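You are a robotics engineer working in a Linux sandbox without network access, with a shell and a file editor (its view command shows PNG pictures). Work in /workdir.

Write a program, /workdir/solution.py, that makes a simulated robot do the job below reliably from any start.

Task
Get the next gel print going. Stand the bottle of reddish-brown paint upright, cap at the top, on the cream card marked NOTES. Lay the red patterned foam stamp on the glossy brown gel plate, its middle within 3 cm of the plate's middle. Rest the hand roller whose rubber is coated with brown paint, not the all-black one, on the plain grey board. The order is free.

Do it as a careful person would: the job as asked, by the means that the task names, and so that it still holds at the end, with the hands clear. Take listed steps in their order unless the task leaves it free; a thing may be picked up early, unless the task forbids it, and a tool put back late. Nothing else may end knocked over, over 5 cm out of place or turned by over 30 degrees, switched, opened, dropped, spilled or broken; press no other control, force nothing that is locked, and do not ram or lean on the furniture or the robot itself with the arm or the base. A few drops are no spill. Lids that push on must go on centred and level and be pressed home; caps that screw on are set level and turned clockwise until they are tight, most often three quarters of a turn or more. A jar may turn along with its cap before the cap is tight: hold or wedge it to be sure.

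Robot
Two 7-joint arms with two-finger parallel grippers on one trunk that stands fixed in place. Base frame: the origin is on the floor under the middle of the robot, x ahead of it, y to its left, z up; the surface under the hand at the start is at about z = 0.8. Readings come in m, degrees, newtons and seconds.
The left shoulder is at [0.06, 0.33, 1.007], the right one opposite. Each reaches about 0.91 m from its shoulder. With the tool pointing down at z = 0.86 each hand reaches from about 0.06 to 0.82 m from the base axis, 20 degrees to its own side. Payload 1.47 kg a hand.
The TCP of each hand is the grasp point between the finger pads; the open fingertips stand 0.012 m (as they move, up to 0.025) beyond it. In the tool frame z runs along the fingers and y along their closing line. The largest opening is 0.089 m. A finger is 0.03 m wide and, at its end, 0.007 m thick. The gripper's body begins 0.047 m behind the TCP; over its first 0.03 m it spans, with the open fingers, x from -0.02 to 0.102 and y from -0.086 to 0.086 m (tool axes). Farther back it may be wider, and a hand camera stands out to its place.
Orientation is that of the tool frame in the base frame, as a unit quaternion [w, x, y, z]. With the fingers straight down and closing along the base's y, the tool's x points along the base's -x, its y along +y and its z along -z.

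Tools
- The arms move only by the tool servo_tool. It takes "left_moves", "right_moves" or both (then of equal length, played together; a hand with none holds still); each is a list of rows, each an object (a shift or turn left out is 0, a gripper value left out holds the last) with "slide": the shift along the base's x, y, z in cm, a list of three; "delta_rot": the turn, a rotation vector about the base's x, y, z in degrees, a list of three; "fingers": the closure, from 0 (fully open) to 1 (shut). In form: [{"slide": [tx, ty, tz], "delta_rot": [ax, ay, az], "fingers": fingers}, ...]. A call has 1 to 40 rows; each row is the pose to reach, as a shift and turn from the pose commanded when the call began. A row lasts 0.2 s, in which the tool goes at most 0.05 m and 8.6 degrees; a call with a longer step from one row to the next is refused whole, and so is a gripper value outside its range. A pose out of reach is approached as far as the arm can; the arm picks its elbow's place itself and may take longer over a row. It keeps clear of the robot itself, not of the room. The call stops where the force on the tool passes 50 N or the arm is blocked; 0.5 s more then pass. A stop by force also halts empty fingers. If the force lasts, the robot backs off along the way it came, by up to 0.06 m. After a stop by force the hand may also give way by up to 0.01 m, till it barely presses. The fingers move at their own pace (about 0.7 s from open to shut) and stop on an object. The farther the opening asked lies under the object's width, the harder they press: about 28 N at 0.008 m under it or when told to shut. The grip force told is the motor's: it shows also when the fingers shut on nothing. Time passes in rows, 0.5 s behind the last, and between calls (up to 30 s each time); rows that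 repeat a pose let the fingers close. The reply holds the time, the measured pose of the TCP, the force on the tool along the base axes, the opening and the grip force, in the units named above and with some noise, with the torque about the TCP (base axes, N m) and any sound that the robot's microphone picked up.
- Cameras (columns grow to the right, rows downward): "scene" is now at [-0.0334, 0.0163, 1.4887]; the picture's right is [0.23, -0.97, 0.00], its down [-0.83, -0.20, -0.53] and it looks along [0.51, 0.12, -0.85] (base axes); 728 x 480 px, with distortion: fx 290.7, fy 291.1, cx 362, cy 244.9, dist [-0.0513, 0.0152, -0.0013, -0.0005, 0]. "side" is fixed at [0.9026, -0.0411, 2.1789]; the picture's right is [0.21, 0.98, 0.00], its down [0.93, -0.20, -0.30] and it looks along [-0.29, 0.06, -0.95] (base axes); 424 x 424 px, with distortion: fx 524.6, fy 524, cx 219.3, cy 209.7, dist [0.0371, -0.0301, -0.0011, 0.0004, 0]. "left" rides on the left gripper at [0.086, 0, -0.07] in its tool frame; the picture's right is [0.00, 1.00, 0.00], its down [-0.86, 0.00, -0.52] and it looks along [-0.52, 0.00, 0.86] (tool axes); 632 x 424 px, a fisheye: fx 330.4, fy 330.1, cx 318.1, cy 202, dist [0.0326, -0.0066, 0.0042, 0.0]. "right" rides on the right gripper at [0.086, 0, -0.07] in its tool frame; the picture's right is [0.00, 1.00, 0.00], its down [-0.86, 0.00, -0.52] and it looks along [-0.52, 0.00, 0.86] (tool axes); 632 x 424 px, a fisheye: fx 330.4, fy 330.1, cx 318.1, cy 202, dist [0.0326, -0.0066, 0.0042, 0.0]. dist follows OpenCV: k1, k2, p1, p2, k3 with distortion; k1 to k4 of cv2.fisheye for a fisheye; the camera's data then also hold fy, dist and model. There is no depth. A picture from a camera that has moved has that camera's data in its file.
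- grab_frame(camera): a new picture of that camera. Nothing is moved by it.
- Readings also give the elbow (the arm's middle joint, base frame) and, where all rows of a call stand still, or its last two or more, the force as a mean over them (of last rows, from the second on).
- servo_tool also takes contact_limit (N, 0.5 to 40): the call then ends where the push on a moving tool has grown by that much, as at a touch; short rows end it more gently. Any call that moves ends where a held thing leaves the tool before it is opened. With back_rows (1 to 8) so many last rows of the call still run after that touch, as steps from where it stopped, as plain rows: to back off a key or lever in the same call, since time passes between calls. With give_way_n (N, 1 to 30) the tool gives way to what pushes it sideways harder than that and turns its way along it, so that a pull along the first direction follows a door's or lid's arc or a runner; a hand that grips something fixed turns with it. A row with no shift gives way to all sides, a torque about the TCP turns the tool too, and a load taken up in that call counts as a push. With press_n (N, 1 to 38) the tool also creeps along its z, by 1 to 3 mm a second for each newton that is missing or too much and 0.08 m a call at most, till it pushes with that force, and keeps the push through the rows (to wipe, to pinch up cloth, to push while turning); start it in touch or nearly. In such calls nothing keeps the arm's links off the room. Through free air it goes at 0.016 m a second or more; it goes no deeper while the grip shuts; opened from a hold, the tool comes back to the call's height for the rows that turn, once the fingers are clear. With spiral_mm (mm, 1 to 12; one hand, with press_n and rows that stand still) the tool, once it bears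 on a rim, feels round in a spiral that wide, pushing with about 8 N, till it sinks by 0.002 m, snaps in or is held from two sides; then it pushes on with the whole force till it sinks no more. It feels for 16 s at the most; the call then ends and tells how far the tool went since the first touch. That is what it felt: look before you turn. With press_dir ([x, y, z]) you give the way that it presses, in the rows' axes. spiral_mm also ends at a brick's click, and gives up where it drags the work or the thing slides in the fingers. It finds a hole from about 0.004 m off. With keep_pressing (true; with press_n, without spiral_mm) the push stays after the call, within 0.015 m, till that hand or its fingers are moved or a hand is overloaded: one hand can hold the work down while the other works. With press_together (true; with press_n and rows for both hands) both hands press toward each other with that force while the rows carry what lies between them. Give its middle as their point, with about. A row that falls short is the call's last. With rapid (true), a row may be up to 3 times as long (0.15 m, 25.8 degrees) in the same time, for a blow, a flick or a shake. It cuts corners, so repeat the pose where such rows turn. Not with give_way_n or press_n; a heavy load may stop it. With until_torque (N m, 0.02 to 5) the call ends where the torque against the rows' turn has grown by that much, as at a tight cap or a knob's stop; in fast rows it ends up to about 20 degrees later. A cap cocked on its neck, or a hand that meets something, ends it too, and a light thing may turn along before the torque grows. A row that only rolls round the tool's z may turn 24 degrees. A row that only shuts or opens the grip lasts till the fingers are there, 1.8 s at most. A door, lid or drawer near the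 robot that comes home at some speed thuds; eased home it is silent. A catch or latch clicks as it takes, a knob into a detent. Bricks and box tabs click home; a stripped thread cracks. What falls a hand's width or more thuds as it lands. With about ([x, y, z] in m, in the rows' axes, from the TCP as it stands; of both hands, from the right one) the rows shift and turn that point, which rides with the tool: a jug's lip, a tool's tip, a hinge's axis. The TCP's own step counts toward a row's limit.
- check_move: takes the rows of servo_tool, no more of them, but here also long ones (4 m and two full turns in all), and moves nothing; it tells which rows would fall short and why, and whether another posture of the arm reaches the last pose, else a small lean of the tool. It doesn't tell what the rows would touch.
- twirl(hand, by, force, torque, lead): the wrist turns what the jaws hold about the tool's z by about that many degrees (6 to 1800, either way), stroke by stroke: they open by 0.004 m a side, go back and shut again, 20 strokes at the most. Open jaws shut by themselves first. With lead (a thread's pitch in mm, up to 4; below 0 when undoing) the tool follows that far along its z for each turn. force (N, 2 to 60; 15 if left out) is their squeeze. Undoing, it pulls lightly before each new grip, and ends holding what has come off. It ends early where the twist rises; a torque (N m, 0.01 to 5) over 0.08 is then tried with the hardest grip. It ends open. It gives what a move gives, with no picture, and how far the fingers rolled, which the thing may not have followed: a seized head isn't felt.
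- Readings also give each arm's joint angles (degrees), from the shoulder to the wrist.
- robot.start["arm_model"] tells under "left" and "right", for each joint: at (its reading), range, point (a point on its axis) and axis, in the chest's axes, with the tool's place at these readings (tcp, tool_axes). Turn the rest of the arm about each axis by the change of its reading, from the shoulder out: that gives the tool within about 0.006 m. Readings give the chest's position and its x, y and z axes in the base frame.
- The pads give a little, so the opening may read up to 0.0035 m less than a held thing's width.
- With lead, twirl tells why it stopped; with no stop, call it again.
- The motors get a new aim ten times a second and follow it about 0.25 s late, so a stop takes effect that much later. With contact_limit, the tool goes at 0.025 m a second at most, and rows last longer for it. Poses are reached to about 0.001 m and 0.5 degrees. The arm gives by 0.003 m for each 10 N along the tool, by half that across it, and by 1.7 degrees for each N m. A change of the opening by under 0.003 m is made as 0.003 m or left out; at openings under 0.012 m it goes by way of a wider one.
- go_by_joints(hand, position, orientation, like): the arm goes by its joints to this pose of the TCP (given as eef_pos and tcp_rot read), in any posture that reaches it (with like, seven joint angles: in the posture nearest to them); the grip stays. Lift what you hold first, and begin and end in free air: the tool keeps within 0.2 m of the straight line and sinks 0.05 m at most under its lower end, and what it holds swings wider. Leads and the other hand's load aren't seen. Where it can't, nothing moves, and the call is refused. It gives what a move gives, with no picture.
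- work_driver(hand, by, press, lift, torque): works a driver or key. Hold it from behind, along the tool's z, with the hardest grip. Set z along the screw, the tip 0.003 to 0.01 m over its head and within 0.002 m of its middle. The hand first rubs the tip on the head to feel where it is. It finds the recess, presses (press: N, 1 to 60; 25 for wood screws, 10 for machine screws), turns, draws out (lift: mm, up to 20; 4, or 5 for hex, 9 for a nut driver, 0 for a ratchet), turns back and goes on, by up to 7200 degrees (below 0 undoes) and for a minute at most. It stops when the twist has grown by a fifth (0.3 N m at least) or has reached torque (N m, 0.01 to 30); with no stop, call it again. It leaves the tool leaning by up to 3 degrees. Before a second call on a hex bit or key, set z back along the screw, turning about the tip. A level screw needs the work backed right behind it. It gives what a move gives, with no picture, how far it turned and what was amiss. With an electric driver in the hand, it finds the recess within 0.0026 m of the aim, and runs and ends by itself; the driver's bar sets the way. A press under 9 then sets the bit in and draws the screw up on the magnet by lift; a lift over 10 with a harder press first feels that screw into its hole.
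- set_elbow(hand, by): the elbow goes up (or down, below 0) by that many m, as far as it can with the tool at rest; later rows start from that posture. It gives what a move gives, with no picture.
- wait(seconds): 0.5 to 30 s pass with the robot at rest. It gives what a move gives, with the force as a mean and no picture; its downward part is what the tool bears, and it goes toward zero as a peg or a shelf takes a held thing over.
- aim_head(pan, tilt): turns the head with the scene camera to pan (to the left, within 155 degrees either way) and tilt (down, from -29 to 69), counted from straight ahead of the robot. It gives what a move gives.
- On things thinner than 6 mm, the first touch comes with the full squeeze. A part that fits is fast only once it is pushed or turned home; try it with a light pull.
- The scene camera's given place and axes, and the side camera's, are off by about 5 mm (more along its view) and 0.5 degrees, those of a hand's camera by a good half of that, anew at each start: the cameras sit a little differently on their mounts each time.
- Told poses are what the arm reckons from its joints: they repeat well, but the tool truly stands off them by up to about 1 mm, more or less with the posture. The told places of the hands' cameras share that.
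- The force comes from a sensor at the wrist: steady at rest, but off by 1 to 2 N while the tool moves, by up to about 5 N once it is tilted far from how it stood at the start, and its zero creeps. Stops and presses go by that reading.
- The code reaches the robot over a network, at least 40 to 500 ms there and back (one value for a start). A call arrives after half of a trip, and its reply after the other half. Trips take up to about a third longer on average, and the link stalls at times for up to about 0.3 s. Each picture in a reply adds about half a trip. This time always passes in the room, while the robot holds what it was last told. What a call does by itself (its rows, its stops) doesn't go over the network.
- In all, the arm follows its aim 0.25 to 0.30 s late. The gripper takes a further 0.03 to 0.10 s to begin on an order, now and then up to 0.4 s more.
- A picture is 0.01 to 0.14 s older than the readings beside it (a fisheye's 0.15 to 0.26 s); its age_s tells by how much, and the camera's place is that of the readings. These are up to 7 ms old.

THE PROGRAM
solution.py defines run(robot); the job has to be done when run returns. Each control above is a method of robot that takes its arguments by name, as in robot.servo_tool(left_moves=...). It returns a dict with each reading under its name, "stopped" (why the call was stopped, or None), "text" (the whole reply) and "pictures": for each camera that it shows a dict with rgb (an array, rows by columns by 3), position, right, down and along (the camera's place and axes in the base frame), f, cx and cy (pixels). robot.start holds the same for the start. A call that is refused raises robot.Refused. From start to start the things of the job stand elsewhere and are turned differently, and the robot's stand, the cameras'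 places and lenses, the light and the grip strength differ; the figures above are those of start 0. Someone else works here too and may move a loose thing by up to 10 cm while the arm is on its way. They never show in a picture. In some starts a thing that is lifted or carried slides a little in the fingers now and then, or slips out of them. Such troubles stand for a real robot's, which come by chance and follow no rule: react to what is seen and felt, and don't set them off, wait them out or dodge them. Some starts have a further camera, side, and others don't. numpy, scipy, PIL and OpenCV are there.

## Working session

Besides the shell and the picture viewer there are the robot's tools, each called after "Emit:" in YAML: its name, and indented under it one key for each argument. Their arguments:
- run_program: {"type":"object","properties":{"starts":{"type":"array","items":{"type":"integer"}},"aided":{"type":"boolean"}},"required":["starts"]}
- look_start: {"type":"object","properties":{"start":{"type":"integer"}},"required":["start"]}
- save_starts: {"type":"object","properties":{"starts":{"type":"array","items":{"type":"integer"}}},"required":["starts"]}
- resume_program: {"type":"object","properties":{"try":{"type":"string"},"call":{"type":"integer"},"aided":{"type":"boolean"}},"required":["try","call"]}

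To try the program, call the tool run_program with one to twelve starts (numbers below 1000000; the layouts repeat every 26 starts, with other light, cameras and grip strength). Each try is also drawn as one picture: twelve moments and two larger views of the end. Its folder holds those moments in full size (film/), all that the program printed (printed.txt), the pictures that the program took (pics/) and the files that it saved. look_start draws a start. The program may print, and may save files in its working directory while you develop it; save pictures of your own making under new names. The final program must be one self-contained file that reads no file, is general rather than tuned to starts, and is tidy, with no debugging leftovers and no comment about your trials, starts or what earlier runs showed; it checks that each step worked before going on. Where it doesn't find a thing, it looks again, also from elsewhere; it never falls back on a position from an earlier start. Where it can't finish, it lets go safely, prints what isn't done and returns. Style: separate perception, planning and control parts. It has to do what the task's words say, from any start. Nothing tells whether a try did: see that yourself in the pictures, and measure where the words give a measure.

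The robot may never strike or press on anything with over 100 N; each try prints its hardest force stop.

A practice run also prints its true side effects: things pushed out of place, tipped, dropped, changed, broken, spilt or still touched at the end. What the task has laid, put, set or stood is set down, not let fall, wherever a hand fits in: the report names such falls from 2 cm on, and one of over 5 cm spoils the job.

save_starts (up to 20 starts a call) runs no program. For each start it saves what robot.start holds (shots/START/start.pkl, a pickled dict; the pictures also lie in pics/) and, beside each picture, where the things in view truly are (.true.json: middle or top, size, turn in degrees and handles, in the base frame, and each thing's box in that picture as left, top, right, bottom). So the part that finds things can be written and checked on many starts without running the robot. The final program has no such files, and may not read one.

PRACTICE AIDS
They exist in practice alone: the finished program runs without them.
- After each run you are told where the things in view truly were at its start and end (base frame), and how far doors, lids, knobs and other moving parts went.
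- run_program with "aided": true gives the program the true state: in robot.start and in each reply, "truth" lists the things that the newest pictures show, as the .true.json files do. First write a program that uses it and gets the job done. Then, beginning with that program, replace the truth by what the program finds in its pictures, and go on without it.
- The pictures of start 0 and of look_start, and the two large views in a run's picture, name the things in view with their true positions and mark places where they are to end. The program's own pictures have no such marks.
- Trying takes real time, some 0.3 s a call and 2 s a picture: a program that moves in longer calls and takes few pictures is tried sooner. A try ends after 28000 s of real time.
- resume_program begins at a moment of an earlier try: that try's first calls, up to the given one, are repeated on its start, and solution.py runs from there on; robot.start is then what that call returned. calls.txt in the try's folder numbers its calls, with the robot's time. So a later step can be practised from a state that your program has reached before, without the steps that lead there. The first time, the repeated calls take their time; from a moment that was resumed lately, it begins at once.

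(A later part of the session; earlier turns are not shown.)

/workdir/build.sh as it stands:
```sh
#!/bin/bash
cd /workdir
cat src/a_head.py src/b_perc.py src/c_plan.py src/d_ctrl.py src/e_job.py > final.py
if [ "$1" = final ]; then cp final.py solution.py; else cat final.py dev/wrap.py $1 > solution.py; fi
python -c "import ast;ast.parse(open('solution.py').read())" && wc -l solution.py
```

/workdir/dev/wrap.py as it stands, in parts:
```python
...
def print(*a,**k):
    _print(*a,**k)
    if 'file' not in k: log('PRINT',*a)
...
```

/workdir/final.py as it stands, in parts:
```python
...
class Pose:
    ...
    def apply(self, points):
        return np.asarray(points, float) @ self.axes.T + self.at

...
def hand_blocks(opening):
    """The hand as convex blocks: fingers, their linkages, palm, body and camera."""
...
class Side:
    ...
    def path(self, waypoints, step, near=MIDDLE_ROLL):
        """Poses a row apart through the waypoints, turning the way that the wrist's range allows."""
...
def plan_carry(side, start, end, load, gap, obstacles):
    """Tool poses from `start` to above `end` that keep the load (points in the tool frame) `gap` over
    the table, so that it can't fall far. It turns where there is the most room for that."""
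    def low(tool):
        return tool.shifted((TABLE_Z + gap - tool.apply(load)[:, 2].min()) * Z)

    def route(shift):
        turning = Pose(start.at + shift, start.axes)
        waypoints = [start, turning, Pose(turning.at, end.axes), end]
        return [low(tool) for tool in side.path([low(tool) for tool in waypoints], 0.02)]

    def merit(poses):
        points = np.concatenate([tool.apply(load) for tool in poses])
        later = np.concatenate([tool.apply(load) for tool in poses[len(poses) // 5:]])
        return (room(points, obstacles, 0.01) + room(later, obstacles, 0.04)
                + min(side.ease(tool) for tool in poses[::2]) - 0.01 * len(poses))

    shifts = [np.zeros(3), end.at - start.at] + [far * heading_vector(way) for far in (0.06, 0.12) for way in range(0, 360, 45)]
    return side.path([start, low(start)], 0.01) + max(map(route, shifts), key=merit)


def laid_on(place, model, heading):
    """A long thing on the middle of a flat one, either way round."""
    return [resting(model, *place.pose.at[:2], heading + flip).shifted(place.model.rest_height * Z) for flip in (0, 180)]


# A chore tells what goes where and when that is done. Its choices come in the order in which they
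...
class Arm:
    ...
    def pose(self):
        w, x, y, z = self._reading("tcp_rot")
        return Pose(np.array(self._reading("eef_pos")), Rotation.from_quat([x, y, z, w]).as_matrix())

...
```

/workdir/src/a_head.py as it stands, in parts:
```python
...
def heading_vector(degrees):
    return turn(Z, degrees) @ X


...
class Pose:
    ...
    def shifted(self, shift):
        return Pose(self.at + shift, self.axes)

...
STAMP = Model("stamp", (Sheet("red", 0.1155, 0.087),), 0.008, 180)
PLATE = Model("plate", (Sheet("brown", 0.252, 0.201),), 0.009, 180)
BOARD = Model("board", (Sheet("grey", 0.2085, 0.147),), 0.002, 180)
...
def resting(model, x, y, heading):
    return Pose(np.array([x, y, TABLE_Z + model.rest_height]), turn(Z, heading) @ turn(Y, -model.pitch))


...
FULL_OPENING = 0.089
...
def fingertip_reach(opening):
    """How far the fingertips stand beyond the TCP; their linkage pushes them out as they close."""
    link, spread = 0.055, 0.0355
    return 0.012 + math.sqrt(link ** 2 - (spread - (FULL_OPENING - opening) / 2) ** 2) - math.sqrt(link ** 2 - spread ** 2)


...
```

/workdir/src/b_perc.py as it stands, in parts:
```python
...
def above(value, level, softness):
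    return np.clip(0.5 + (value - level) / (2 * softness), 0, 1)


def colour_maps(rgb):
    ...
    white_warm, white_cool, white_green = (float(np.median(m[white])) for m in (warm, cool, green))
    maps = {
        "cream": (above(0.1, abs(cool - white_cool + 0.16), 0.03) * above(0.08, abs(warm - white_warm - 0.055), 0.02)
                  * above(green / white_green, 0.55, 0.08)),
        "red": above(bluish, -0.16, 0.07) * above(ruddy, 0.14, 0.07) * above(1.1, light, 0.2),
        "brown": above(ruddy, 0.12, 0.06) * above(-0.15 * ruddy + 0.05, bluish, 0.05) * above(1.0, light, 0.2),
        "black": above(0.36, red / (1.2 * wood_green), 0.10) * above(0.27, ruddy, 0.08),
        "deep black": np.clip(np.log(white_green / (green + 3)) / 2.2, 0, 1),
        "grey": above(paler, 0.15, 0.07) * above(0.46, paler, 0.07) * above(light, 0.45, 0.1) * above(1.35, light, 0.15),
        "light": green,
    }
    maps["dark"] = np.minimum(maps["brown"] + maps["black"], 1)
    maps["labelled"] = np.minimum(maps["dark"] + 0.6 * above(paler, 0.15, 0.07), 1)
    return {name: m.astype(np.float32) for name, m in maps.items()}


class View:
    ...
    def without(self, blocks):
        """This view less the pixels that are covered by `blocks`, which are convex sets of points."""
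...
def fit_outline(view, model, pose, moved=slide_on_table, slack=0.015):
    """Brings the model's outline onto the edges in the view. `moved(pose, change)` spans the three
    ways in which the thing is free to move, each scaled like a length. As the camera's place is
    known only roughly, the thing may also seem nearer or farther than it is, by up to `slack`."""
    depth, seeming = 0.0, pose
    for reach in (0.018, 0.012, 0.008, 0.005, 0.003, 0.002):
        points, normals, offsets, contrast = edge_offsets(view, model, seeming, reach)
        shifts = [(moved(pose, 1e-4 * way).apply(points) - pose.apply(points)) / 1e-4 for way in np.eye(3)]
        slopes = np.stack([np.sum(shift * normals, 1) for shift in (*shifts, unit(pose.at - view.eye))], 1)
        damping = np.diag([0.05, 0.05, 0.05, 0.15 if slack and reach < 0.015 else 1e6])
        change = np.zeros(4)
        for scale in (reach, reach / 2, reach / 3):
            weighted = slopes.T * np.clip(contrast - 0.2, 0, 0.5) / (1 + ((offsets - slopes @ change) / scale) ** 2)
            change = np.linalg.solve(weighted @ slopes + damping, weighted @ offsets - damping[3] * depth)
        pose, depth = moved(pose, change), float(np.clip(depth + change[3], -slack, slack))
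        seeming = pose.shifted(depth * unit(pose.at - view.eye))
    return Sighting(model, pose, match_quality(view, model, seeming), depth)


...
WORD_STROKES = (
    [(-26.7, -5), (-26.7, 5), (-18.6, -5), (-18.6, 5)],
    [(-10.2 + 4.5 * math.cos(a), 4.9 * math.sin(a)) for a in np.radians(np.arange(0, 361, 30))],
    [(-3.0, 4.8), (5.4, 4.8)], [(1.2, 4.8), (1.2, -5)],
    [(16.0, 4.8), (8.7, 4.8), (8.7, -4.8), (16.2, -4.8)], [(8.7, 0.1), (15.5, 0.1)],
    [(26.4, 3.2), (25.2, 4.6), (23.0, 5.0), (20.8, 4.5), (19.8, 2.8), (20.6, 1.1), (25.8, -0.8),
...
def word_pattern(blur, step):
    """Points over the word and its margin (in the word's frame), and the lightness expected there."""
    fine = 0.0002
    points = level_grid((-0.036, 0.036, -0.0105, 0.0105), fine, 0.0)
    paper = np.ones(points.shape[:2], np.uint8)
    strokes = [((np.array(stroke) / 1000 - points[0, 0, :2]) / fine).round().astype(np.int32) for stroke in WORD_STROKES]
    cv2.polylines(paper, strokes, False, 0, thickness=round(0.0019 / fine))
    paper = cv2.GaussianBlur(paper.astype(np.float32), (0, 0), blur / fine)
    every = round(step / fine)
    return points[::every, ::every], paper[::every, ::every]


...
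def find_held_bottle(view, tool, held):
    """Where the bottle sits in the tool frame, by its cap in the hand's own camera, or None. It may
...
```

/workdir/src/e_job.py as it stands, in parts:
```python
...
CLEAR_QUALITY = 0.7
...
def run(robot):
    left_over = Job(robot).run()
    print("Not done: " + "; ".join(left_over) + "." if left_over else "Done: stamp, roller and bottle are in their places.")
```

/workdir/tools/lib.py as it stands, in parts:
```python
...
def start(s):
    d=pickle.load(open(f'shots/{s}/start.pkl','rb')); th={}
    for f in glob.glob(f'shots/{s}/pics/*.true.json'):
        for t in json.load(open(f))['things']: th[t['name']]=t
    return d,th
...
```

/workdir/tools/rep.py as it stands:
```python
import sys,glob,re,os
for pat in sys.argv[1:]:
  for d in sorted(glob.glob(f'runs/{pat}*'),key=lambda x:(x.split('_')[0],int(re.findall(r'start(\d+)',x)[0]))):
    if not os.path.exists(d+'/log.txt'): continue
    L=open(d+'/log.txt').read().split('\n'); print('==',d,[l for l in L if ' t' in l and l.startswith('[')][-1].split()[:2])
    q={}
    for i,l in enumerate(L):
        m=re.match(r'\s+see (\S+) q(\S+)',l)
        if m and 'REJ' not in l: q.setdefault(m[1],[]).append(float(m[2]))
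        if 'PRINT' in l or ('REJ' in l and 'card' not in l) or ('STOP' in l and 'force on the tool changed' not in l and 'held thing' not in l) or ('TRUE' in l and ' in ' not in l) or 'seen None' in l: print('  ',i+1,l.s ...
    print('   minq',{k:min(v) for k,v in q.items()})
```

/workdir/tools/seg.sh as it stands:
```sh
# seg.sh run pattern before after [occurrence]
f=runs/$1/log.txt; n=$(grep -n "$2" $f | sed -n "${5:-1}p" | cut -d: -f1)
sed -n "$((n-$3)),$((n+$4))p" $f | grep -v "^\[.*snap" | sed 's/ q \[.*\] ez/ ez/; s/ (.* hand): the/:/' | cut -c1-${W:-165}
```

```bash
cd /workdir; python - <<'E'
import sys; sys.path.insert(0,'tools'); from sub import sub
sub('src/b_perc.py',[('moved(pose, change), float(np.clip(depth','moved(pose, change[:3]), float(np.clip(depth')])
E
./build.sh; python - <<'E'
import sys; sys.path.insert(0,'tools')
from evh3 import *
R=[]
for name,v,tool,held,t in D:
    r=find_held_bottle(v.without([tool.apply(b) for b in hand_blocks(0.0575)]),tool,held)
    if r is None: print('none',name); continue
    e=held.axes.T@(r.at*1000-t*[1,0,1]); R.append((name,round(e[0]),round(np.hypot(e[1],e[2]))))
print(sorted(R,key=lambda r:-np.hypot(r[1],r[2]))[:6])
E
awk 'length>120{print FILENAME": "FNR": "length}' final.py; cat src/e_job.py | sed -n 1,200p
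```

```text
1354 solution.py
none 017_start21,26
none 017_start21,27
[('014_start4,20', -7, 4), ('017_start23,40', 5, 5), ('014_start4,21', -6, 3), ('017_start23,39', 5, 4), ('015_start10,27', 3, 4), ('015_start11,23', 4, 1)]
final.py: 187: 123
final.py: 242: 121
final.py: 474: 121
final.py: 756: 128
final.py: 762: 121
final.py: 1113: 123
final.py: 1281: 124

# ======================================================================================
# The job
# ======================================================================================

HEAD_AIMS = ((0, 52), (28, 55), (-28, 55), (0, 38))     # pan, tilt
SEARCH_SPOTS = [np.array([x, y, TABLE_Z]) for x, y in
                ((0.75, 0.0), (0.75, 0.3), (0.42, 0.45), (0.42, 0.1), (0.42, -0.3), (0.75, -0.3))]
OTHER_SLANTS = (40, 60)
CLEAR_QUALITY = 0.7
ATTEMPTS = 6    # for each chore


class Job:
    def __init__(self, robot):
        self.body = Body(robot)
        self.known = {}     # the latest sighting of each thing, by name
        self.calibrated = set()
        self.attempts = dict.fromkeys(CHORES, 0)

    # Looking

    def note(self, view, model, area):
        sighting = find(view, model, area, self.known)
        if sighting:
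            self.known[model.name] = sighting
        return sighting

    def survey(self, models, aim=HEAD_AIMS[0]):
        """Looks over the table with the head camera, and gives what it finds of these things. Being
        rough, its sightings don't replace earlier ones."""
        for arm in self.body.arms.values():
            arm.park()
        self.body.call("aim_head", pan=aim[0], tilt=aim[1])
        view = self.body.view("scene")
        found = []
        for model in models:
            if sighting := find(view, model, WORK_AREA, self.known):
                self.known.setdefault(model.name, sighting)
                found.append(sighting)
        return found

    def take_arm(self, side):
        arm = self.body.arms[side]
        self.body.other(arm).park()
        if arm.elbow_sags:
            arm.park()
        return arm

    def calibrate(self, arm, view, sighting):
        """Looks at a thing again from its other side, which shows how the hand's camera is mounted."""
        self.calibrated.add(arm)
        yaws = swing_and_yaw(arm.pose.axes)[1] + np.arange(120, 241, 20)
        arm.travel(plan_look({arm.side: arm.pose}, sighting.pose.at, 0, yaws)[1])
        other_view = arm.view()
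        other = find_shape(other_view, sighting.model, area_round(sighting.pose.at, 0.15), sighting.pose)
        if other.quality > CLEAR_QUALITY and flat_distance(other.pose.at, sighting.pose.at) < 0.025:
            arm.mount_error = mount_error((view, other_view), (sighting, other))

    def look_for(self, model, spot, slant):
        side, pose = plan_look(self.body.hands(), spot, slant)
        arm = self.take_arm(side)
        arm.travel(pose)
        view = arm.view()
        sighting = self.note(view, model, area_round(spot, 0.25))
        if arm not in self.calibrated and model in (STAMP, PLATE, BOARD) and sighting and sighting.quality > CLEAR_QUALITY:
            self.calibrate(arm, view, sighting)
            sighting = self.note(arm.view(), model, area_round(spot, 0.25))
        return sighting

    def looks_to_try(self, model):
        """Spots and slants: where the thing was last, where the head camera finds it, then everywhere."""
        hints = itertools.chain(filter(None, [self.known.get(model.name)]),
                                (sighting for aim in HEAD_AIMS for sighting in self.survey([model], aim)))
        for hint in hints:
            yield from ((hint.pose.at, slant) for slant in dict.fromkeys((hint.model.slant, *OTHER_SLANTS)))
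        yield from ((spot, OTHER_SLANTS[0] if model is BOTTLE else 0) for spot in SEARCH_SPOTS)

    def locate(self, model):
        """A fresh sighting from close by."""
        for spot, slant in self.looks_to_try(model):
            sighting = self.look_for(model, spot, slant)
            if sighting and (flat_distance(sighting.pose.at, spot) > 0.07 or slant != sighting.model.slant):
                sighting = self.look_for(model, sighting.pose.at, sighting.model.slant) or sighting
            if sighting:
                return sighting
        raise Setback(f"the {model.name} is nowhere to be seen")

    def inspect(self, chore):
        """Looks closely at a thing and its place, and tells whether the chore is done."""
        thing = self.locate(chore.thing)
        if thing.model is BOTTLE and word_is_hidden(self.known):
            return False    # it lies on the card, of which too little shows till it stands
        return chore.is_done(thing, self.locate(chore.place))

    # Handling

    def obstacles(self, chore):
        thing = self.known[chore.thing.name]
        names = {PLATE.name, STAMP.name, ROLLER.name, BOTTLE.name} - {chore.thing.name}
        if thing.model is STAMP_ON_PLATE:
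            names.discard(PLATE.name)
        return [self.known[name] for name in sorted(names) if name in self.known]

    def plan(self, chore, hands):
        thing, place = self.known[chore.thing.name], self.known[chore.place.name]
        return plan_transfer(chore, hands, thing, place, self.obstacles(chore))

    def make_room(self, chore):
        """For a thing that can't be gripped where it lies. The stamp can be slid away from the plate."""
        if chore is not StampChore:
            raise Setback(f"there is no way to grip the {chore.thing.name}")
        side, touch, shift = plan_drag(self.body.hands(), self.known[STAMP.name], self.known[PLATE.name])
        self.take_arm(side).drag(touch, shift)

    def approach(self, arm, chore, transfer):
        """Brings the hand to just short of its grip, looking again until the thing is where expected."""
        for _ in range(5):
            arm.travel(transfer.pick.backed(0.14))
            if not self.note(arm.view(), chore.thing, area_round(transfer.pick.at, 0.25)):
                raise Setback(f"the {chore.thing.name} is no longer under the hand")
            earlier, transfer = transfer, self.plan(chore, {arm.side: arm.pose})
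            if not transfer:
                raise Setback(f"this hand can no longer grip the {chore.thing.name}")
            if flat_distance(earlier.pick.at, transfer.pick.at) < 0.015 and earlier.pick.angle_to(transfer.pick) < 8:
                arm.set_opening(chore.opening)
                arm.move(transfer.pick.backed(RUN_UP), step=NEAR_STEP)
                return transfer
        raise Setback(f"the {chore.thing.name} does not keep still")

    def grip(self, arm, chore, pick):
        """Grips the thing and gives its pose in the tool frame; the fingers have centred it."""
        if chore.widths:
            arm.grip_rigid(pick, chore.widths)
        else:
            arm.grip_foam(pick, plan_first_finger(pick, self.known[PLATE.name]))
        return centred(arm.pose.inverse() @ self.known[chore.thing.name].pose)

    def way(self, arm, chore, held, goal):
        others = [thing for thing in self.obstacles(chore) if thing.model is not chore.place]
        load = held.apply(chore.thing.corners())
        return plan_carry(arm.side, arm.pose, goal @ held.inverse(), load, chore.carry_gap, others)

    def carry_bottle(self, arm, held, goal):
        """Brings the bottle above its goal and gives its pose in the tool frame. A bottle that has slid
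        in the fingers would miss the card or shove it, so it is looked at after every stretch, and
        the hand feels its way near the card."""
        card = self.known[CARD.name]
        held = find_held_bottle(arm.view(), arm.pose, held) or held
        poses = self.way(arm, BottleChore, held, goal)
        arm.carry(list(itertools.takewhile(lambda tool: card.overhang((tool @ held).at) > 0.05, poses)))
        for _ in range(10):
            earlier, held = held, find_held_bottle(arm.view(), arm.pose, held) or held
            if arm.is_at(poses[-1]) and np.linalg.norm(held.at - earlier.at) < 0.005:
                return held
            poses = self.way(arm, BottleChore, held, goal)
            arm.carry(poses, contact_limit=2.5)
        raise Setback("the bottle does not keep still in the fingers")

    def deliver(self, arm, chore, held, goal):
        """Carries what is held to its goal, sets it down and opens the fingers."""
        if chore is BottleChore:
            held = self.carry_bottle(arm, held, goal)
        else:
            arm.carry(self.way(arm, chore, held, goal))
        arm.set_down((goal @ held.inverse()).at[2])
        if chore.widths:
            arm.set_opening(chore.opening)
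        else:
            arm.ease_fingers(chore.opening)

    def handle(self, chore):
        transfer = self.plan(chore, self.body.hands())
        if not transfer:
            self.make_room(chore)
            return
        arm = self.take_arm(transfer.side)
        transfer = self.approach(arm, chore, transfer)
        held = self.grip(arm, chore, transfer.pick)
        try:
            self.deliver(arm, chore, held, transfer.goal)
        finally:
            left_at = arm.pose @ held
            model = UPRIGHT_BOTTLE if left_at.axes[2, 0] > 0.7 else chore.thing
            self.known[model.name] = Sighting(model, resting(model, *left_at.at[:2], left_at.heading), 0)
        arm.back_off()

    # The whole

    @contextmanager
    def guarded(self, what):
        """After a setback, both hands let go safely, and the job goes on."""
        try:
            yield
        except Setback as setback:
            print(f"Setback with the {what}: {setback}.")
            for arm in self.body.arms.values():
                try:
                    arm.let_go()
                except Setback as further:
```

```bash
cd /workdir; python - <<'E'
import sys; sys.path.insert(0,'tools'); from sub import sub
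sub('src/a_head.py',[
('''    link, spread = 0.055, 0.0355
    return 0.012 + math.sqrt(link ** 2 - (spread - (FULL_OPENING - opening) / 2) ** 2) - math.sqrt(link ** 2 - spread ** 2)
''','''    link, full_spread = 0.055, 0.0355
    spread = full_spread - (FULL_OPENING - opening) / 2
    return 0.012 + math.sqrt(link ** 2 - spread ** 2) - math.sqrt(link ** 2 - full_spread ** 2)
'''),
])
sub('src/b_perc.py',[
('''        "grey": above(paler, 0.15, 0.07) * above(0.46, paler, 0.07) * above(light, 0.45, 0.1) * above(1.35, light, 0.15),
''','''        "grey": (above(paler, 0.15, 0.07) * above(0.46, paler, 0.07)
                 * above(light, 0.45, 0.1) * above(1.35, light, 0.15)),
'''),
('''    strokes = [((np.array(stroke) / 1000 - points[0, 0, :2]) / fine).round().astype(np.int32) for stroke in WORD_STROKES]
''','''    strokes = [((np.array(stroke) / 1000 - points[0, 0, :2]) / fine).round().astype(np.int32)
               for stroke in WORD_STROKES]
'''),
])
sub('src/c_plan.py',[
('''    shifts = [np.zeros(3), end.at - start.at] + [far * heading_vector(way) for far in (0.06, 0.12) for way in range(0, 360, 45)]
''','''    shifts = [np.zeros(3), end.at - start.at]
    shifts += [far * heading_vector(way) for far in (0.06, 0.12) for way in range(0, 360, 45)]
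'''),
('''    return [resting(model, *place.pose.at[:2], heading + flip).shifted(place.model.rest_height * Z) for flip in (0, 180)]
''','''    return [resting(model, *place.pose.at[:2], heading + flip).shifted(place.model.rest_height * Z)
            for flip in (0, 180)]
'''),
])
sub('src/e_job.py',[
('''        if arm not in self.calibrated and model in (STAMP, PLATE, BOARD) and sighting and sighting.quality > CLEAR_QUALITY:
''','''        clear = model in (STAMP, PLATE, BOARD) and sighting and sighting.quality > CLEAR_QUALITY
        if clear and arm not in self.calibrated:
'''),
('''    print("Not done: " + "; ".join(left_over) + "." if left_over else "Done: stamp, roller and bottle are in their places.")''',
'''    if left_over:
        print(f"Not done: {'; '.join(left_over)}.")
    else:
        print("Done: stamp, roller and bottle are in their places.")'''),
])
E
./build.sh; awk 'length>120{print FILENAME": "FNR": "length}' final.py; python - <<'E'
import ast,re,collections
src=open('/workdir/final.py').read(); t=ast.parse(src)
names=[n.name for n in ast.walk(t) if isinstance(n,(ast.FunctionDef,ast.ClassDef))]+[x.id for n in t.body if isinstance(n,ast.Assign) for tg in n.targets for x in ast.walk(tg) if isinstance(x,ast.Name)]+[a.asname or a.name for n in t.body if isinstance(n,(ast.Import,ast.ImportFrom)) for a in n.names]
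print([n for n in set(names) if len(re.findall(r'\b'+n+r'\b',src))<2])
E
```

```text
1363 solution.py
['__matmul__']
```

Emit:
run_program:
  starts: [0,2,6,7]
  aided: true

```text
start 0: the program ran to its end; ended at 333 s after 144 calls; force stops 0; side effects: none; picture: runs/020_start0/film.png
truly, at the start (base frame, m): burnt sienna paint bottle middle [0.552, -0.06, 0.829], turned -90.0 degrees; chipboard journal card middle [0.776, 0.104, 0.801], turned 148.0 degrees; damask foam stamp middle [0.431, 0.454, 0.804], turned 95.0 degrees; gel plate face top [0.48, 0.15, 0.809], turned -90.0 degrees; sienna brayer middle [0.32, -0.05, 0.813], turned -90.0 degrees; greyboard cover middle [0.411, -0.247, 0.801], turned 13.0 degrees; burnt sienna paint bottle lid middle [0.48, -0.06, 0.829], turned to 0.0 degrees (shut 0.0, open 150.0); sienna brayer roller middle [0.4, -0.05, 0.816], turned to -2.6 degrees (shut 0.0, open 360.0); gel printing plate middle [0.48, 0.15, 0.804], turned -90.0 degrees; bottom tea-dyed page middle [0.71, -0.285, 0.8], its own corners [[0.567, -0.182, 0.8], [0.574, -0.398, 0.801], [0.853, -0.388, 0.8], [0.846, -0.172, 0.8]], 100% lying open; middle tea-dyed page middle [0.713, -0.289, 0.801], its own corners [[0.574, -0.18, 0.8], [0.573, -0.396, 0.801], [0.851, -0.398, 0.8], [0.853, -0.182, 0.801]], 100% lying open; top tea-dyed page middle [0.716, -0.293, 0.801], its own corners [[0.582, -0.178, 0.801], [0.571, -0.394, 0.801], [0.85, -0.408, 0.801], [0.861, -0.193, 0.801]], 100% lying open; spare black brayer middle [0.668, -0.49, 0.813], turned -87.0 degrees
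truly, at the end (base frame, m): burnt sienna paint bottle middle [0.777, 0.103, 0.87], turned 45.0 degrees; chipboard journal card middle [0.776, 0.104, 0.801], turned 148.0 degrees; damask foam stamp middle [0.48, 0.152, 0.813], turned 0.0 degrees; gel plate face top [0.48, 0.15, 0.809], turned -90.0 degrees; sienna brayer middle [0.409, -0.236, 0.816], turned -167.0 degrees; greyboard cover middle [0.411, -0.247, 0.801], turned 13.0 degrees
truly, parts that move: burnt sienna paint bottle lid turns from 0 (shut) to 150 (open) degrees: 0 at the start, 0 to 0 on the way, -0 at the end; sienna brayer roller turns from 0 (shut) to 360 (open) degrees: -2.6 at the start, -3.4 to -2.6 on the way, -3.2 at the end; spare black brayer roller turns from 0 (shut) to 360 (open) degrees: 0 at the start, 0 to 0 on the way, 0 at the end; pewter grey paint tube lid turns from 0 (shut) to 150 (open) degrees: -0 at the start, -0 to -0 on the way, -0 at the end; lime green paint bottle lid turns from 0 (shut) to 150 (open) degrees: 0 at the start, 0 to 0 on the way, 0 at the end; turquoise paint tube lid turns from 0 (shut) to 150 (open) degrees: -0 at the start, -0 to -0 on the way, -0 at the end
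Setback with the stamp: the fingers closed on nothing.
Done: stamp, roller and bottle are in their places.

start 2: the program ran to its end; ended at 268 s after 126 calls; force stops 0; side effects: none; picture: runs/020_start2/film.png
truly, at the start (base frame, m): burnt sienna paint bottle middle [0.602, -0.11, 0.829], turned -90.0 degrees; chipboard journal card middle [0.857, 0.066, 0.801], turned 58.0 degrees; damask foam stamp middle [0.433, 0.358, 0.804], turned -146.0 degrees; gel plate face top [0.53, 0.1, 0.809], turned -90.0 degrees; sienna brayer middle [0.388, -0.145, 0.813], turned -132.0 degrees; greyboard cover middle [0.456, -0.346, 0.801], turned -94.0 degrees; sienna brayer roller middle [0.447, -0.198, 0.816], turned to -2.5 degrees (shut 0.0, open 360.0); burnt sienna paint bottle lid middle [0.53, -0.11, 0.829], turned to 0.0 degrees (shut 0.0, open 150.0); gel printing plate middle [0.53, 0.1, 0.804], turned -90.0 degrees; bottom tea-dyed page middle [0.76, -0.335, 0.8], its own corners [[0.617, -0.232, 0.8], [0.624, -0.448, 0.801], [0.903, -0.438, 0.8], [0.896, -0.222, 0.8]], 100% lying open
truly, at the end (base frame, m): burnt sienna paint bottle middle [0.864, 0.063, 0.87], turned 90.0 degrees; chipboard journal card middle [0.857, 0.066, 0.801], turned 58.0 degrees; damask foam stamp middle [0.53, 0.099, 0.813], turned -180.0 degrees; gel plate face top [0.53, 0.1, 0.809], turned -90.0 degrees; sienna brayer middle [0.448, -0.346, 0.816], turned -94.0 degrees; greyboard cover middle [0.456, -0.346, 0.801], turned -94.0 degrees
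truly, parts that move: sienna brayer roller turns from 0 (shut) to 360 (open) degrees: -2.5 at the start, -12.9 to -2.4 on the way, -12.9 at the end; burnt sienna paint bottle lid turns from 0 (shut) to 150 (open) degrees: 0 at the start, 0 to 0 on the way, -0 at the end; spare black brayer roller turns from 0 (shut) to 360 (open) degrees: 0 at the start, 0 to 0 on the way, 0 at the end; lime green paint bottle lid turns from 0 (shut) to 150 (open) degrees: 0 at the start, 0 to 0 on the way, 0 at the end; pewter grey paint tube lid turns from 0 (shut) to 150 (open) degrees: -0 at the start, -0 to -0 on the way, -0 at the end; turquoise paint tube lid turns from 0 (shut) to 150 (open) degrees: -0 at the start, -0 to -0 on the way, -0 at the end
Done: stamp, roller and bottle are in their places.

start 6: the program ran to its end; ended at 267 s after 120 calls; force stops 0; side effects: none; picture: runs/020_start6/film.png
truly, at the start (base frame, m): burnt sienna paint bottle middle [0.603, -0.06, 0.829], turned -90.0 degrees; chipboard journal card middle [0.756, -0.04, 0.801], turned -61.0 degrees; damask foam stamp middle [0.515, 0.51, 0.804], turned -29.0 degrees; gel plate face top [0.53, 0.15, 0.809], turned -90.0 degrees; sienna brayer middle [0.412, -0.088, 0.813], turned -19.0 degrees; greyboard cover middle [0.43, -0.333, 0.801], turned -118.0 degrees; gel printing plate middle [0.53, 0.15, 0.804], turned -90.0 degrees; sienna brayer roller middle [0.438, -0.013, 0.816], turned to -2.5 degrees (shut 0.0, open 360.0); burnt sienna paint bottle lid middle [0.53, -0.06, 0.829], turned to 0.0 degrees (shut 0.0, open 150.0)
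truly, at the end (base frame, m): burnt sienna paint bottle middle [0.756, -0.041, 0.87], turned 45.0 degrees; chipboard journal card middle [0.756, -0.04, 0.801], turned -61.0 degrees; damask foam stamp middle [0.529, 0.15, 0.813], turned 0.0 degrees; gel plate face top [0.53, 0.15, 0.809], turned -90.0 degrees; sienna brayer middle [0.424, -0.331, 0.816], turned -118.0 degrees; greyboard cover middle [0.43, -0.333, 0.801], turned -118.0 degrees
truly, parts that move: sienna brayer roller turns from 0 (shut) to 360 (open) degrees: -2.5 at the start, -3.3 to -0 on the way, -2.7 at the end; burnt sienna paint bottle lid turns from 0 (shut) to 150 (open) degrees: 0 at the start, 0 to 0 on the way, -0 at the end; spare black brayer roller turns from 0 (shut) to 360 (open) degrees: 0 at the start, 0 to 0 on the way, 0 at the end
Done: stamp, roller and bottle are in their places.

start 7: the program ran to its end; ended at 264 s after 126 calls; force stops 0; side effects: none; picture: runs/020_start7/film.png
truly, at the start (base frame, m): burnt sienna paint bottle middle [0.502, -0.11, 0.829], turned -90.0 degrees; chipboard journal card middle [0.667, 0.129, 0.801], turned -149.0 degrees; damask foam stamp middle [0.408, 0.465, 0.804], turned 101.0 degrees; gel plate face top [0.43, 0.1, 0.809], turned -90.0 degrees; sienna brayer middle [0.357, -0.266, 0.813], turned 33.0 degrees; greyboard cover middle [0.339, -0.476, 0.801], turned -2.0 degrees; burnt sienna paint bottle lid middle [0.43, -0.11, 0.829], turned to 0.0 degrees (shut 0.0, open 150.0); sienna brayer roller middle [0.313, -0.199, 0.816], turned to -2.5 degrees (shut 0.0, open 360.0); gel printing plate middle [0.43, 0.1, 0.804], turned -90.0 degrees; bottom tea-dyed page middle [0.66, -0.335,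 0.8], its own corners [[0.517, -0.232, 0.8], [0.524, -0.448, 0.801], [0.803, -0.438, 0.8], [0.796, -0.222, 0.8]], 100% lying open; middle tea-dyed page middle [0.663, -0.339, 0.801], its own corners [[0.524, -0.23, 0.8], [0.522, -0.446, 0.801], [0.801, -0.448, 0.8], [0.803, -0.232, 0.801]], 100% lying open; top tea-dyed page middle [0.666, -0.343, 0.801], its own corners [[0.532, -0.228, 0.801], [0.521, -0.444, 0.801], [0.8, -0.458, 0.801], [0.811, -0.243, 0.801]], 100% lying open
truly, at the end (base frame, m): burnt sienna paint bottle middle [0.668, 0.127, 0.87], turned 8.0 degrees; chipboard journal card middle [0.667, 0.129, 0.801], turned -149.0 degrees; damask foam stamp middle [0.429, 0.102, 0.813], turned 0.0 degrees; gel plate face top [0.43, 0.1, 0.809], turned -90.0 degrees; sienna brayer middle [0.339, -0.486, 0.816], turned -2.0 degrees; greyboard cover middle [0.339, -0.476, 0.801], turned -2.0 degrees; sienna brayer roller middle [0.342, -0.406, 0.818], turned to -3.0 degrees (shut 0.0, open 360.0)
truly, parts that move: burnt sienna paint bottle lid turns from 0 (shut) to 150 (open) degrees: 0 at the start, 0 to 0 on the way, -0 at the end; sienna brayer roller turns from 0 (shut) to 360 (open) degrees: -2.5 at the start, -3 to -2.5 on the way, -3 at the end; spare black brayer roller turns from 0 (shut) to 360 (open) degrees: 0 at the start, 0 to 0 on the way, 0 at the end; lime green paint bottle lid turns from 0 (shut) to 150 (open) degrees: 0 at the start, 0 to 0 on the way, 0 at the end; pewter grey paint tube lid turns from 0 (shut) to 150 (open) degrees: -0 at the start, -0 to -0 on the way, -0 at the end
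Setback with the stamp: the left arm was stopped in row 4 (left hand): the held thing left the tool; the commanded pose is now the measured one.
Done: stamp, roller and bottle are in their places.
```

```bash
cd /workdir; python tools/rep.py 020 | cut -c1-170; W=190 tools/seg.sh 020_start0 "closed on nothing" 16 2; echo; n=$(grep -n "INHAND" runs/020_start2/log.txt | head -1 | cut -d: -f1); sed -n "$((n-3)),$((n+36))p" runs/020_start2/log.txt | sed 's/ q \[.*\] ez/ ez/' | cut -c1-170; W=190 tools/seg.sh 020_start7 "held thing left" 8 3
```

```text
== runs/020_start0 ['[144]', 't333']
   28 TRUE ask foam stamp [0.431, 0.454, 0.804] -> [0.384, 0.513, 0.804] yaw 95.0 -> 97.0 tilt 0
   33 TRUE ask foam stamp [0.384, 0.513, 0.804] -> [0.385, 0.503, 0.803] yaw 97.0 -> 97.0 tilt 0
   34 PRINT Setback with the stamp: the fingers closed on nothing.
   162 PRINT Done: stamp, roller and bottle are in their places.
   minq {'stamp': 0.99, 'plate': 0.85, 'roller': 0.8, 'board': 0.86, 'bottle': 0.87, 'card': 0.96, 'stamp^': 0.96, 'bottle^': 0.81, 'card^': 0.72}
== runs/020_start2 ['[126]', 't268']
   139 PRINT Done: stamp, roller and bottle are in their places.
   minq {'stamp': 0.97, 'plate': 0.88, 'roller': 0.77, 'board': 0.99, 'bottle': 0.84, 'card': 0.95, 'stamp^': 0.93, 'bottle^': 0.81, 'card^': 0.6}
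== runs/020_start6 ['[120]', 't267']
   133 PRINT Done: stamp, roller and bottle are in their places.
   minq {'stamp': 0.98, 'plate': 0.87, 'roller': 0.87, 'board': 1.0, 'bottle': 0.87, 'card': 0.9, 'stamp^': 0.93, 'bottle^': 0.95, 'card^': 0.74}
== runs/020_start7 ['[126]', 't264']
   36 PRINT Setback with the stamp: the left arm was stopped in row 4 (left hand): the held thing left the tool; the commanded pose is now the measured one.
   141 PRINT Done: stamp, roller and bottle are in their places.
   minq {'stamp': 0.99, 'plate': 0.88, 'roller': 0.74, 'board': 0.99, 'bottle': 0.89, 'card': 0.97, 'stamp^': 0.99, 'bottle^': 0.69, 'card^': 0.59}
   see stamp q0.99 [0.433 0.454] 5 err [ 2. -0.] 0.0 
[15] t40 L n12   [0.4609, 0.1326, 1.0] ez 1.3011 F [0.5, 0.5, 0.0] w 0.0889 0.0 
   see plate q0.85 [0.481 0.149] 0 err [ 1. -1.] 0.1 
[18] t45 L n13   [0.4323, 0.4545, 0.9539] ez 1.303 F [0.2, -0.1, -0.3] w 0.0889 0.0 
   see stamp q0.99 [0.433 0.454] 5 err [ 2. -0.] 0.0 
[21] t47 L n1  f0.00 [0.4324, 0.4545, 0.9542] ez 1.303 F [0.5, -0.1, -0.3] w 0.0889 0.1 
[22] t49 L n5   [0.4337, 0.4535, 0.8941] ez 1.304 F [0.1, 0.2, 0.0] w 0.0889 0.1 
[23] t51 L n5   [0.4338, 0.4436, 0.8372] ez 1.3021 F [0.6, 0.3, 0.0] w 0.0889 0.1 
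      TRUE ask foam stamp [0.431, 0.454, 0.804] -> [0.384, 0.513, 0.804] yaw 95.0 -> 97.0 tilt 0 
[24] t54 L n10 feel  [0.434, 0.4447, 0.8205] ez 1.3 F [0.5, 0.5, 0.0] w 0.0889 0.1 
[25] t56 L n7   [0.4332, 0.4553, 0.8206] ez 1.2999 F [0.5, 0.6, 0.0] w 0.0889 0.0 
[26] t58 L n9 feel  [0.4336, 0.4582, 0.8179] ez 1.2989 F [-0.3, 1.0, 1.6] w 0.0889 0.1 STOP 8: force on the tool changed by as much
[27] t61 L n9  f0.33 [0.4331, 0.4581, 0.8271] ez 1.301 F [-0.3, 0.9, 3.1] w 0.0601 0.8 
      TRUE ask foam stamp [0.384, 0.513, 0.804] -> [0.385, 0.503, 0.803] yaw 97.0 -> 97.0 tilt 0 
PRINT Setback with the stamp: the fingers closed on nothing.
[28] t62 L n1  f0.00 [0.4332, 0.458, 0.826] ez 1.3001 F [0.3, 0.0, -0.1] w 0.0889 0.0 
[29] t65 L n7   [0.4332, 0.4564, 0.9061] ez 1.3041 F [0.2, -0.2, -0.4] w 0.0889 0.0 

[84] t178 L n18 feel  [0.5817, -0.1098, 0.8321] ez 1.204 F [0.2, 0.0, 0.4] w 0.0888 0.0 
[85] t180 L n1  f1.00 [0.5815, -0.1098, 0.8321] ez 1.204 F [0.0, -0.2, 0.4] w 0.0577 28.0 
[87] snap 19 left
   INHAND snap 19 thought [-12.   0.  10.] seen [-11.   0.   8.] true [-13.  -0.  10.]
[88] t190 L n40   [0.5389, -0.1522, 0.9233] ez 1.2122 F [0.3, -0.1, -2.2] w 0.0557 27.5 
      TRUE a paint bottle [0.602, -0.11, 0.829] -> [0.57, -0.159, 0.899] yaw -90.0 -> 72.0 tilt 28  in left: [-2.  0. 40.] lean 32.6
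[89] t195 L n22   [0.7449, -0.0096, 0.9203] ez 1.1561 F [0.9, 0.3, -2.9] w 0.0557 27.7 
      TRUE a paint bottle [0.57, -0.159, 0.899] -> [0.778, -0.019, 0.899] yaw 72.0 -> 90.0 tilt 5  in left: [-3.  1. 40.] lean 32.9
[91] snap 20 left
   INHAND snap 20 thought [-11.   0.   8.] seen [ 2.  0. 29.] true [ 1.  1. 37.]
[92] t203 L n9 feel  [0.8315, 0.0723, 0.9177] ez 1.1381 F [0.2, 0.2, -2.3] w 0.0557 27.7 
      TRUE a paint bottle [0.777, -0.019, 0.899] -> [0.864, 0.063, 0.897] yaw 90.0 -> 90.0 tilt 4  in left: [-2.  0. 40.] lean 32.4
[94] snap 21 left
   INHAND snap 21 thought [ 2.  0. 29.] seen [ 2.  0. 29.] true [ 1.  0. 38.]
[95] t208 L n27 feel  [0.8312, 0.0722, 0.8923] ez 1.119 F [0.8, -0.5, -0.8] w 0.0557 27.7 STOP 16 (left hand): the force on the tool changed by as muc
      TRUE a paint bottle [0.864, 0.063, 0.896] -> [0.863, 0.063, 0.871] yaw 90.0 -> 90.0 tilt 3  in left: [-3.  0. 39.] lean 31.5
[96] t209 L n15 feel  [0.8313, 0.0724, 0.892] ez 1.1181 F [1.0, -0.6, -0.9] w 0.0557 27.6 STOP 3 (left hand): the force on the tool changed by as much
[97] t210 L n15 feel  [0.8313, 0.0724, 0.892] ez 1.1181 F [0.4, -0.3, -0.7] w 0.0557 27.4 STOP 4 (left hand): the force on the tool changed by as much
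[98] t212 L n1  f0.00 [0.8313, 0.0723, 0.892] ez 1.1179 F [-0.1, -0.1, 0.4] w 0.0888 0.1 
[99] t214 L n8   [0.746, 0.0956, 0.9386] ez 1.1841 F [0.1, -0.2, 0.3] w 0.0888 0.0 
[100] t215 L n1  f0.00 [0.7461, 0.0953, 0.9386] ez 1.1841 F [0.1, -0.2, 0.3] w 0.0888 0.1 
[101] t221 L n23   [0.2199, 0.6202, 1.0772] ez 1.158 F [-0.3, -0.4, 0.1] w 0.0888 0.1 
[102] t225 GBJ left [-18, -35, -31, 125, -17, 86, -72] 
[103] t232 L n29   [0.7132, 0.2813, 0.9996] ez 1.2542 F [0.2, 0.1, 0.1] w 0.0888 0.0 
[105] snap 22 left
   see bottle^ q0.81 [0.866 0.06 ] -12 err [ 2. -3.] 0.0 
[106] t239 L n25   [0.7848, 0.0661, 1.0003] ez 1.211 F [0.0, 0.2, 0.7] w 0.0888 0.0 
[108] snap 23 left
   see card^ q0.60 [0.857 0.066] 59 err [-0.  0.] 0.7 
[109] t243 L n5   [0.7441, 0.0654, 0.9999] ez 1.2409 F [0.5, -0.2, 0.5] w 0.0888 0.1 
[111] snap 24 left
   see card^ q0.64 [0.857 0.066] 59 err [-0.  0.] 0.6 
[112] t248 L n10   [0.4937, 0.099, 1.0003] ez 1.3039 F [-0.1, 0.1, 0.0] w 0.0888 0.1 
[114] snap 25 left
   see stamp^ q0.96 [0.53  0.098] 90 err [ 0. -1.] 0.0 
[115] t251 L n2   [0.4927, 0.0993, 1.0004] ez 1.304 F [0.2, -0.3, 0.0] w 0.0888 0.0 
[117] snap 26 left
   see plate q0.88 [0.53  0.099] -0 err [ 0. -1.] -0.1 
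[118] t256 L n18   [0.2198, 0.6201, 1.0764] ez 1.14 F [0.3, -0.3, 0.0] w 0.0888 0.0 
[119] t258 GBJ left [-18, -35, -31, 125, -17, 86, -72] 
[22] t46 L n6   [0.4082, 0.465, 0.8944] ez 1.303 F [-0.6, 0.2, 0.1] w 0.0887 0.1 
[23] t47 L n5   [0.411, 0.4548, 0.8369] ez 1.3041 F [-0.4, 0.2, 0.4] w 0.0887 0.1 
[24] t50 L n10 feel  [0.4111, 0.4548, 0.8205] ez 1.302 F [-0.3, 0.0, 0.1] w 0.0887 0.0 
[25] t52 L n8   [0.4083, 0.467, 0.8202] ez 1.302 F [-0.6, -0.2, 0.0] w 0.0887 0.0 
[26] t55 L n10 feel  [0.4079, 0.4714, 0.8151] ez 1.3011 F [-0.4, 0.2, 0.1] w 0.0887 0.0 
[27] t58 L n9  f0.33 [0.4075, 0.4714, 0.8239] ez 1.302 F [-0.3, -0.1, -0.2] w 0.0621 9.2 
[28] t66 L n40   [0.4267, 0.158, 0.8452] ez 1.3009 F [-0.1, 0.1, 0.2] w 0.0623 9.3 
      TRUE ask foam stamp [0.407, 0.471, 0.805] -> [0.427, 0.159, 0.827] yaw 101.0 -> 0.0 tilt 0  in left: [-1. -0. 18.]
[29] t68 L n4   [0.4293, 0.1004, 0.8463] ez 1.2958 F [0.0, -0.3, 0.0] w 0.0583 0.1 STOP 4: held thing left the tool; the comman
      TRUE ask foam stamp [0.427, 0.159, 0.827] -> [0.429, 0.102, 0.813] yaw 0.0 -> 0.0 tilt 0  in left: [-2.  0. 33.]
PRINT Setback with the stamp: the left arm was stopped in row 4: held thing left the tool; the commanded pose is now the measured one.
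[30] t69 L n1  f0.00 [0.4293, 0.1005, 0.8463] ez 1.2958 F [0.0, -0.3, 0.0] w 0.0887 0.0 
```

```bash
cd /workdir; ./build.sh final; cp solution.py dev/final_v1.py; grep -n "open(\|pickle\|truth\|start [0-9]" solution.py
```

```text
1290 solution.py
```

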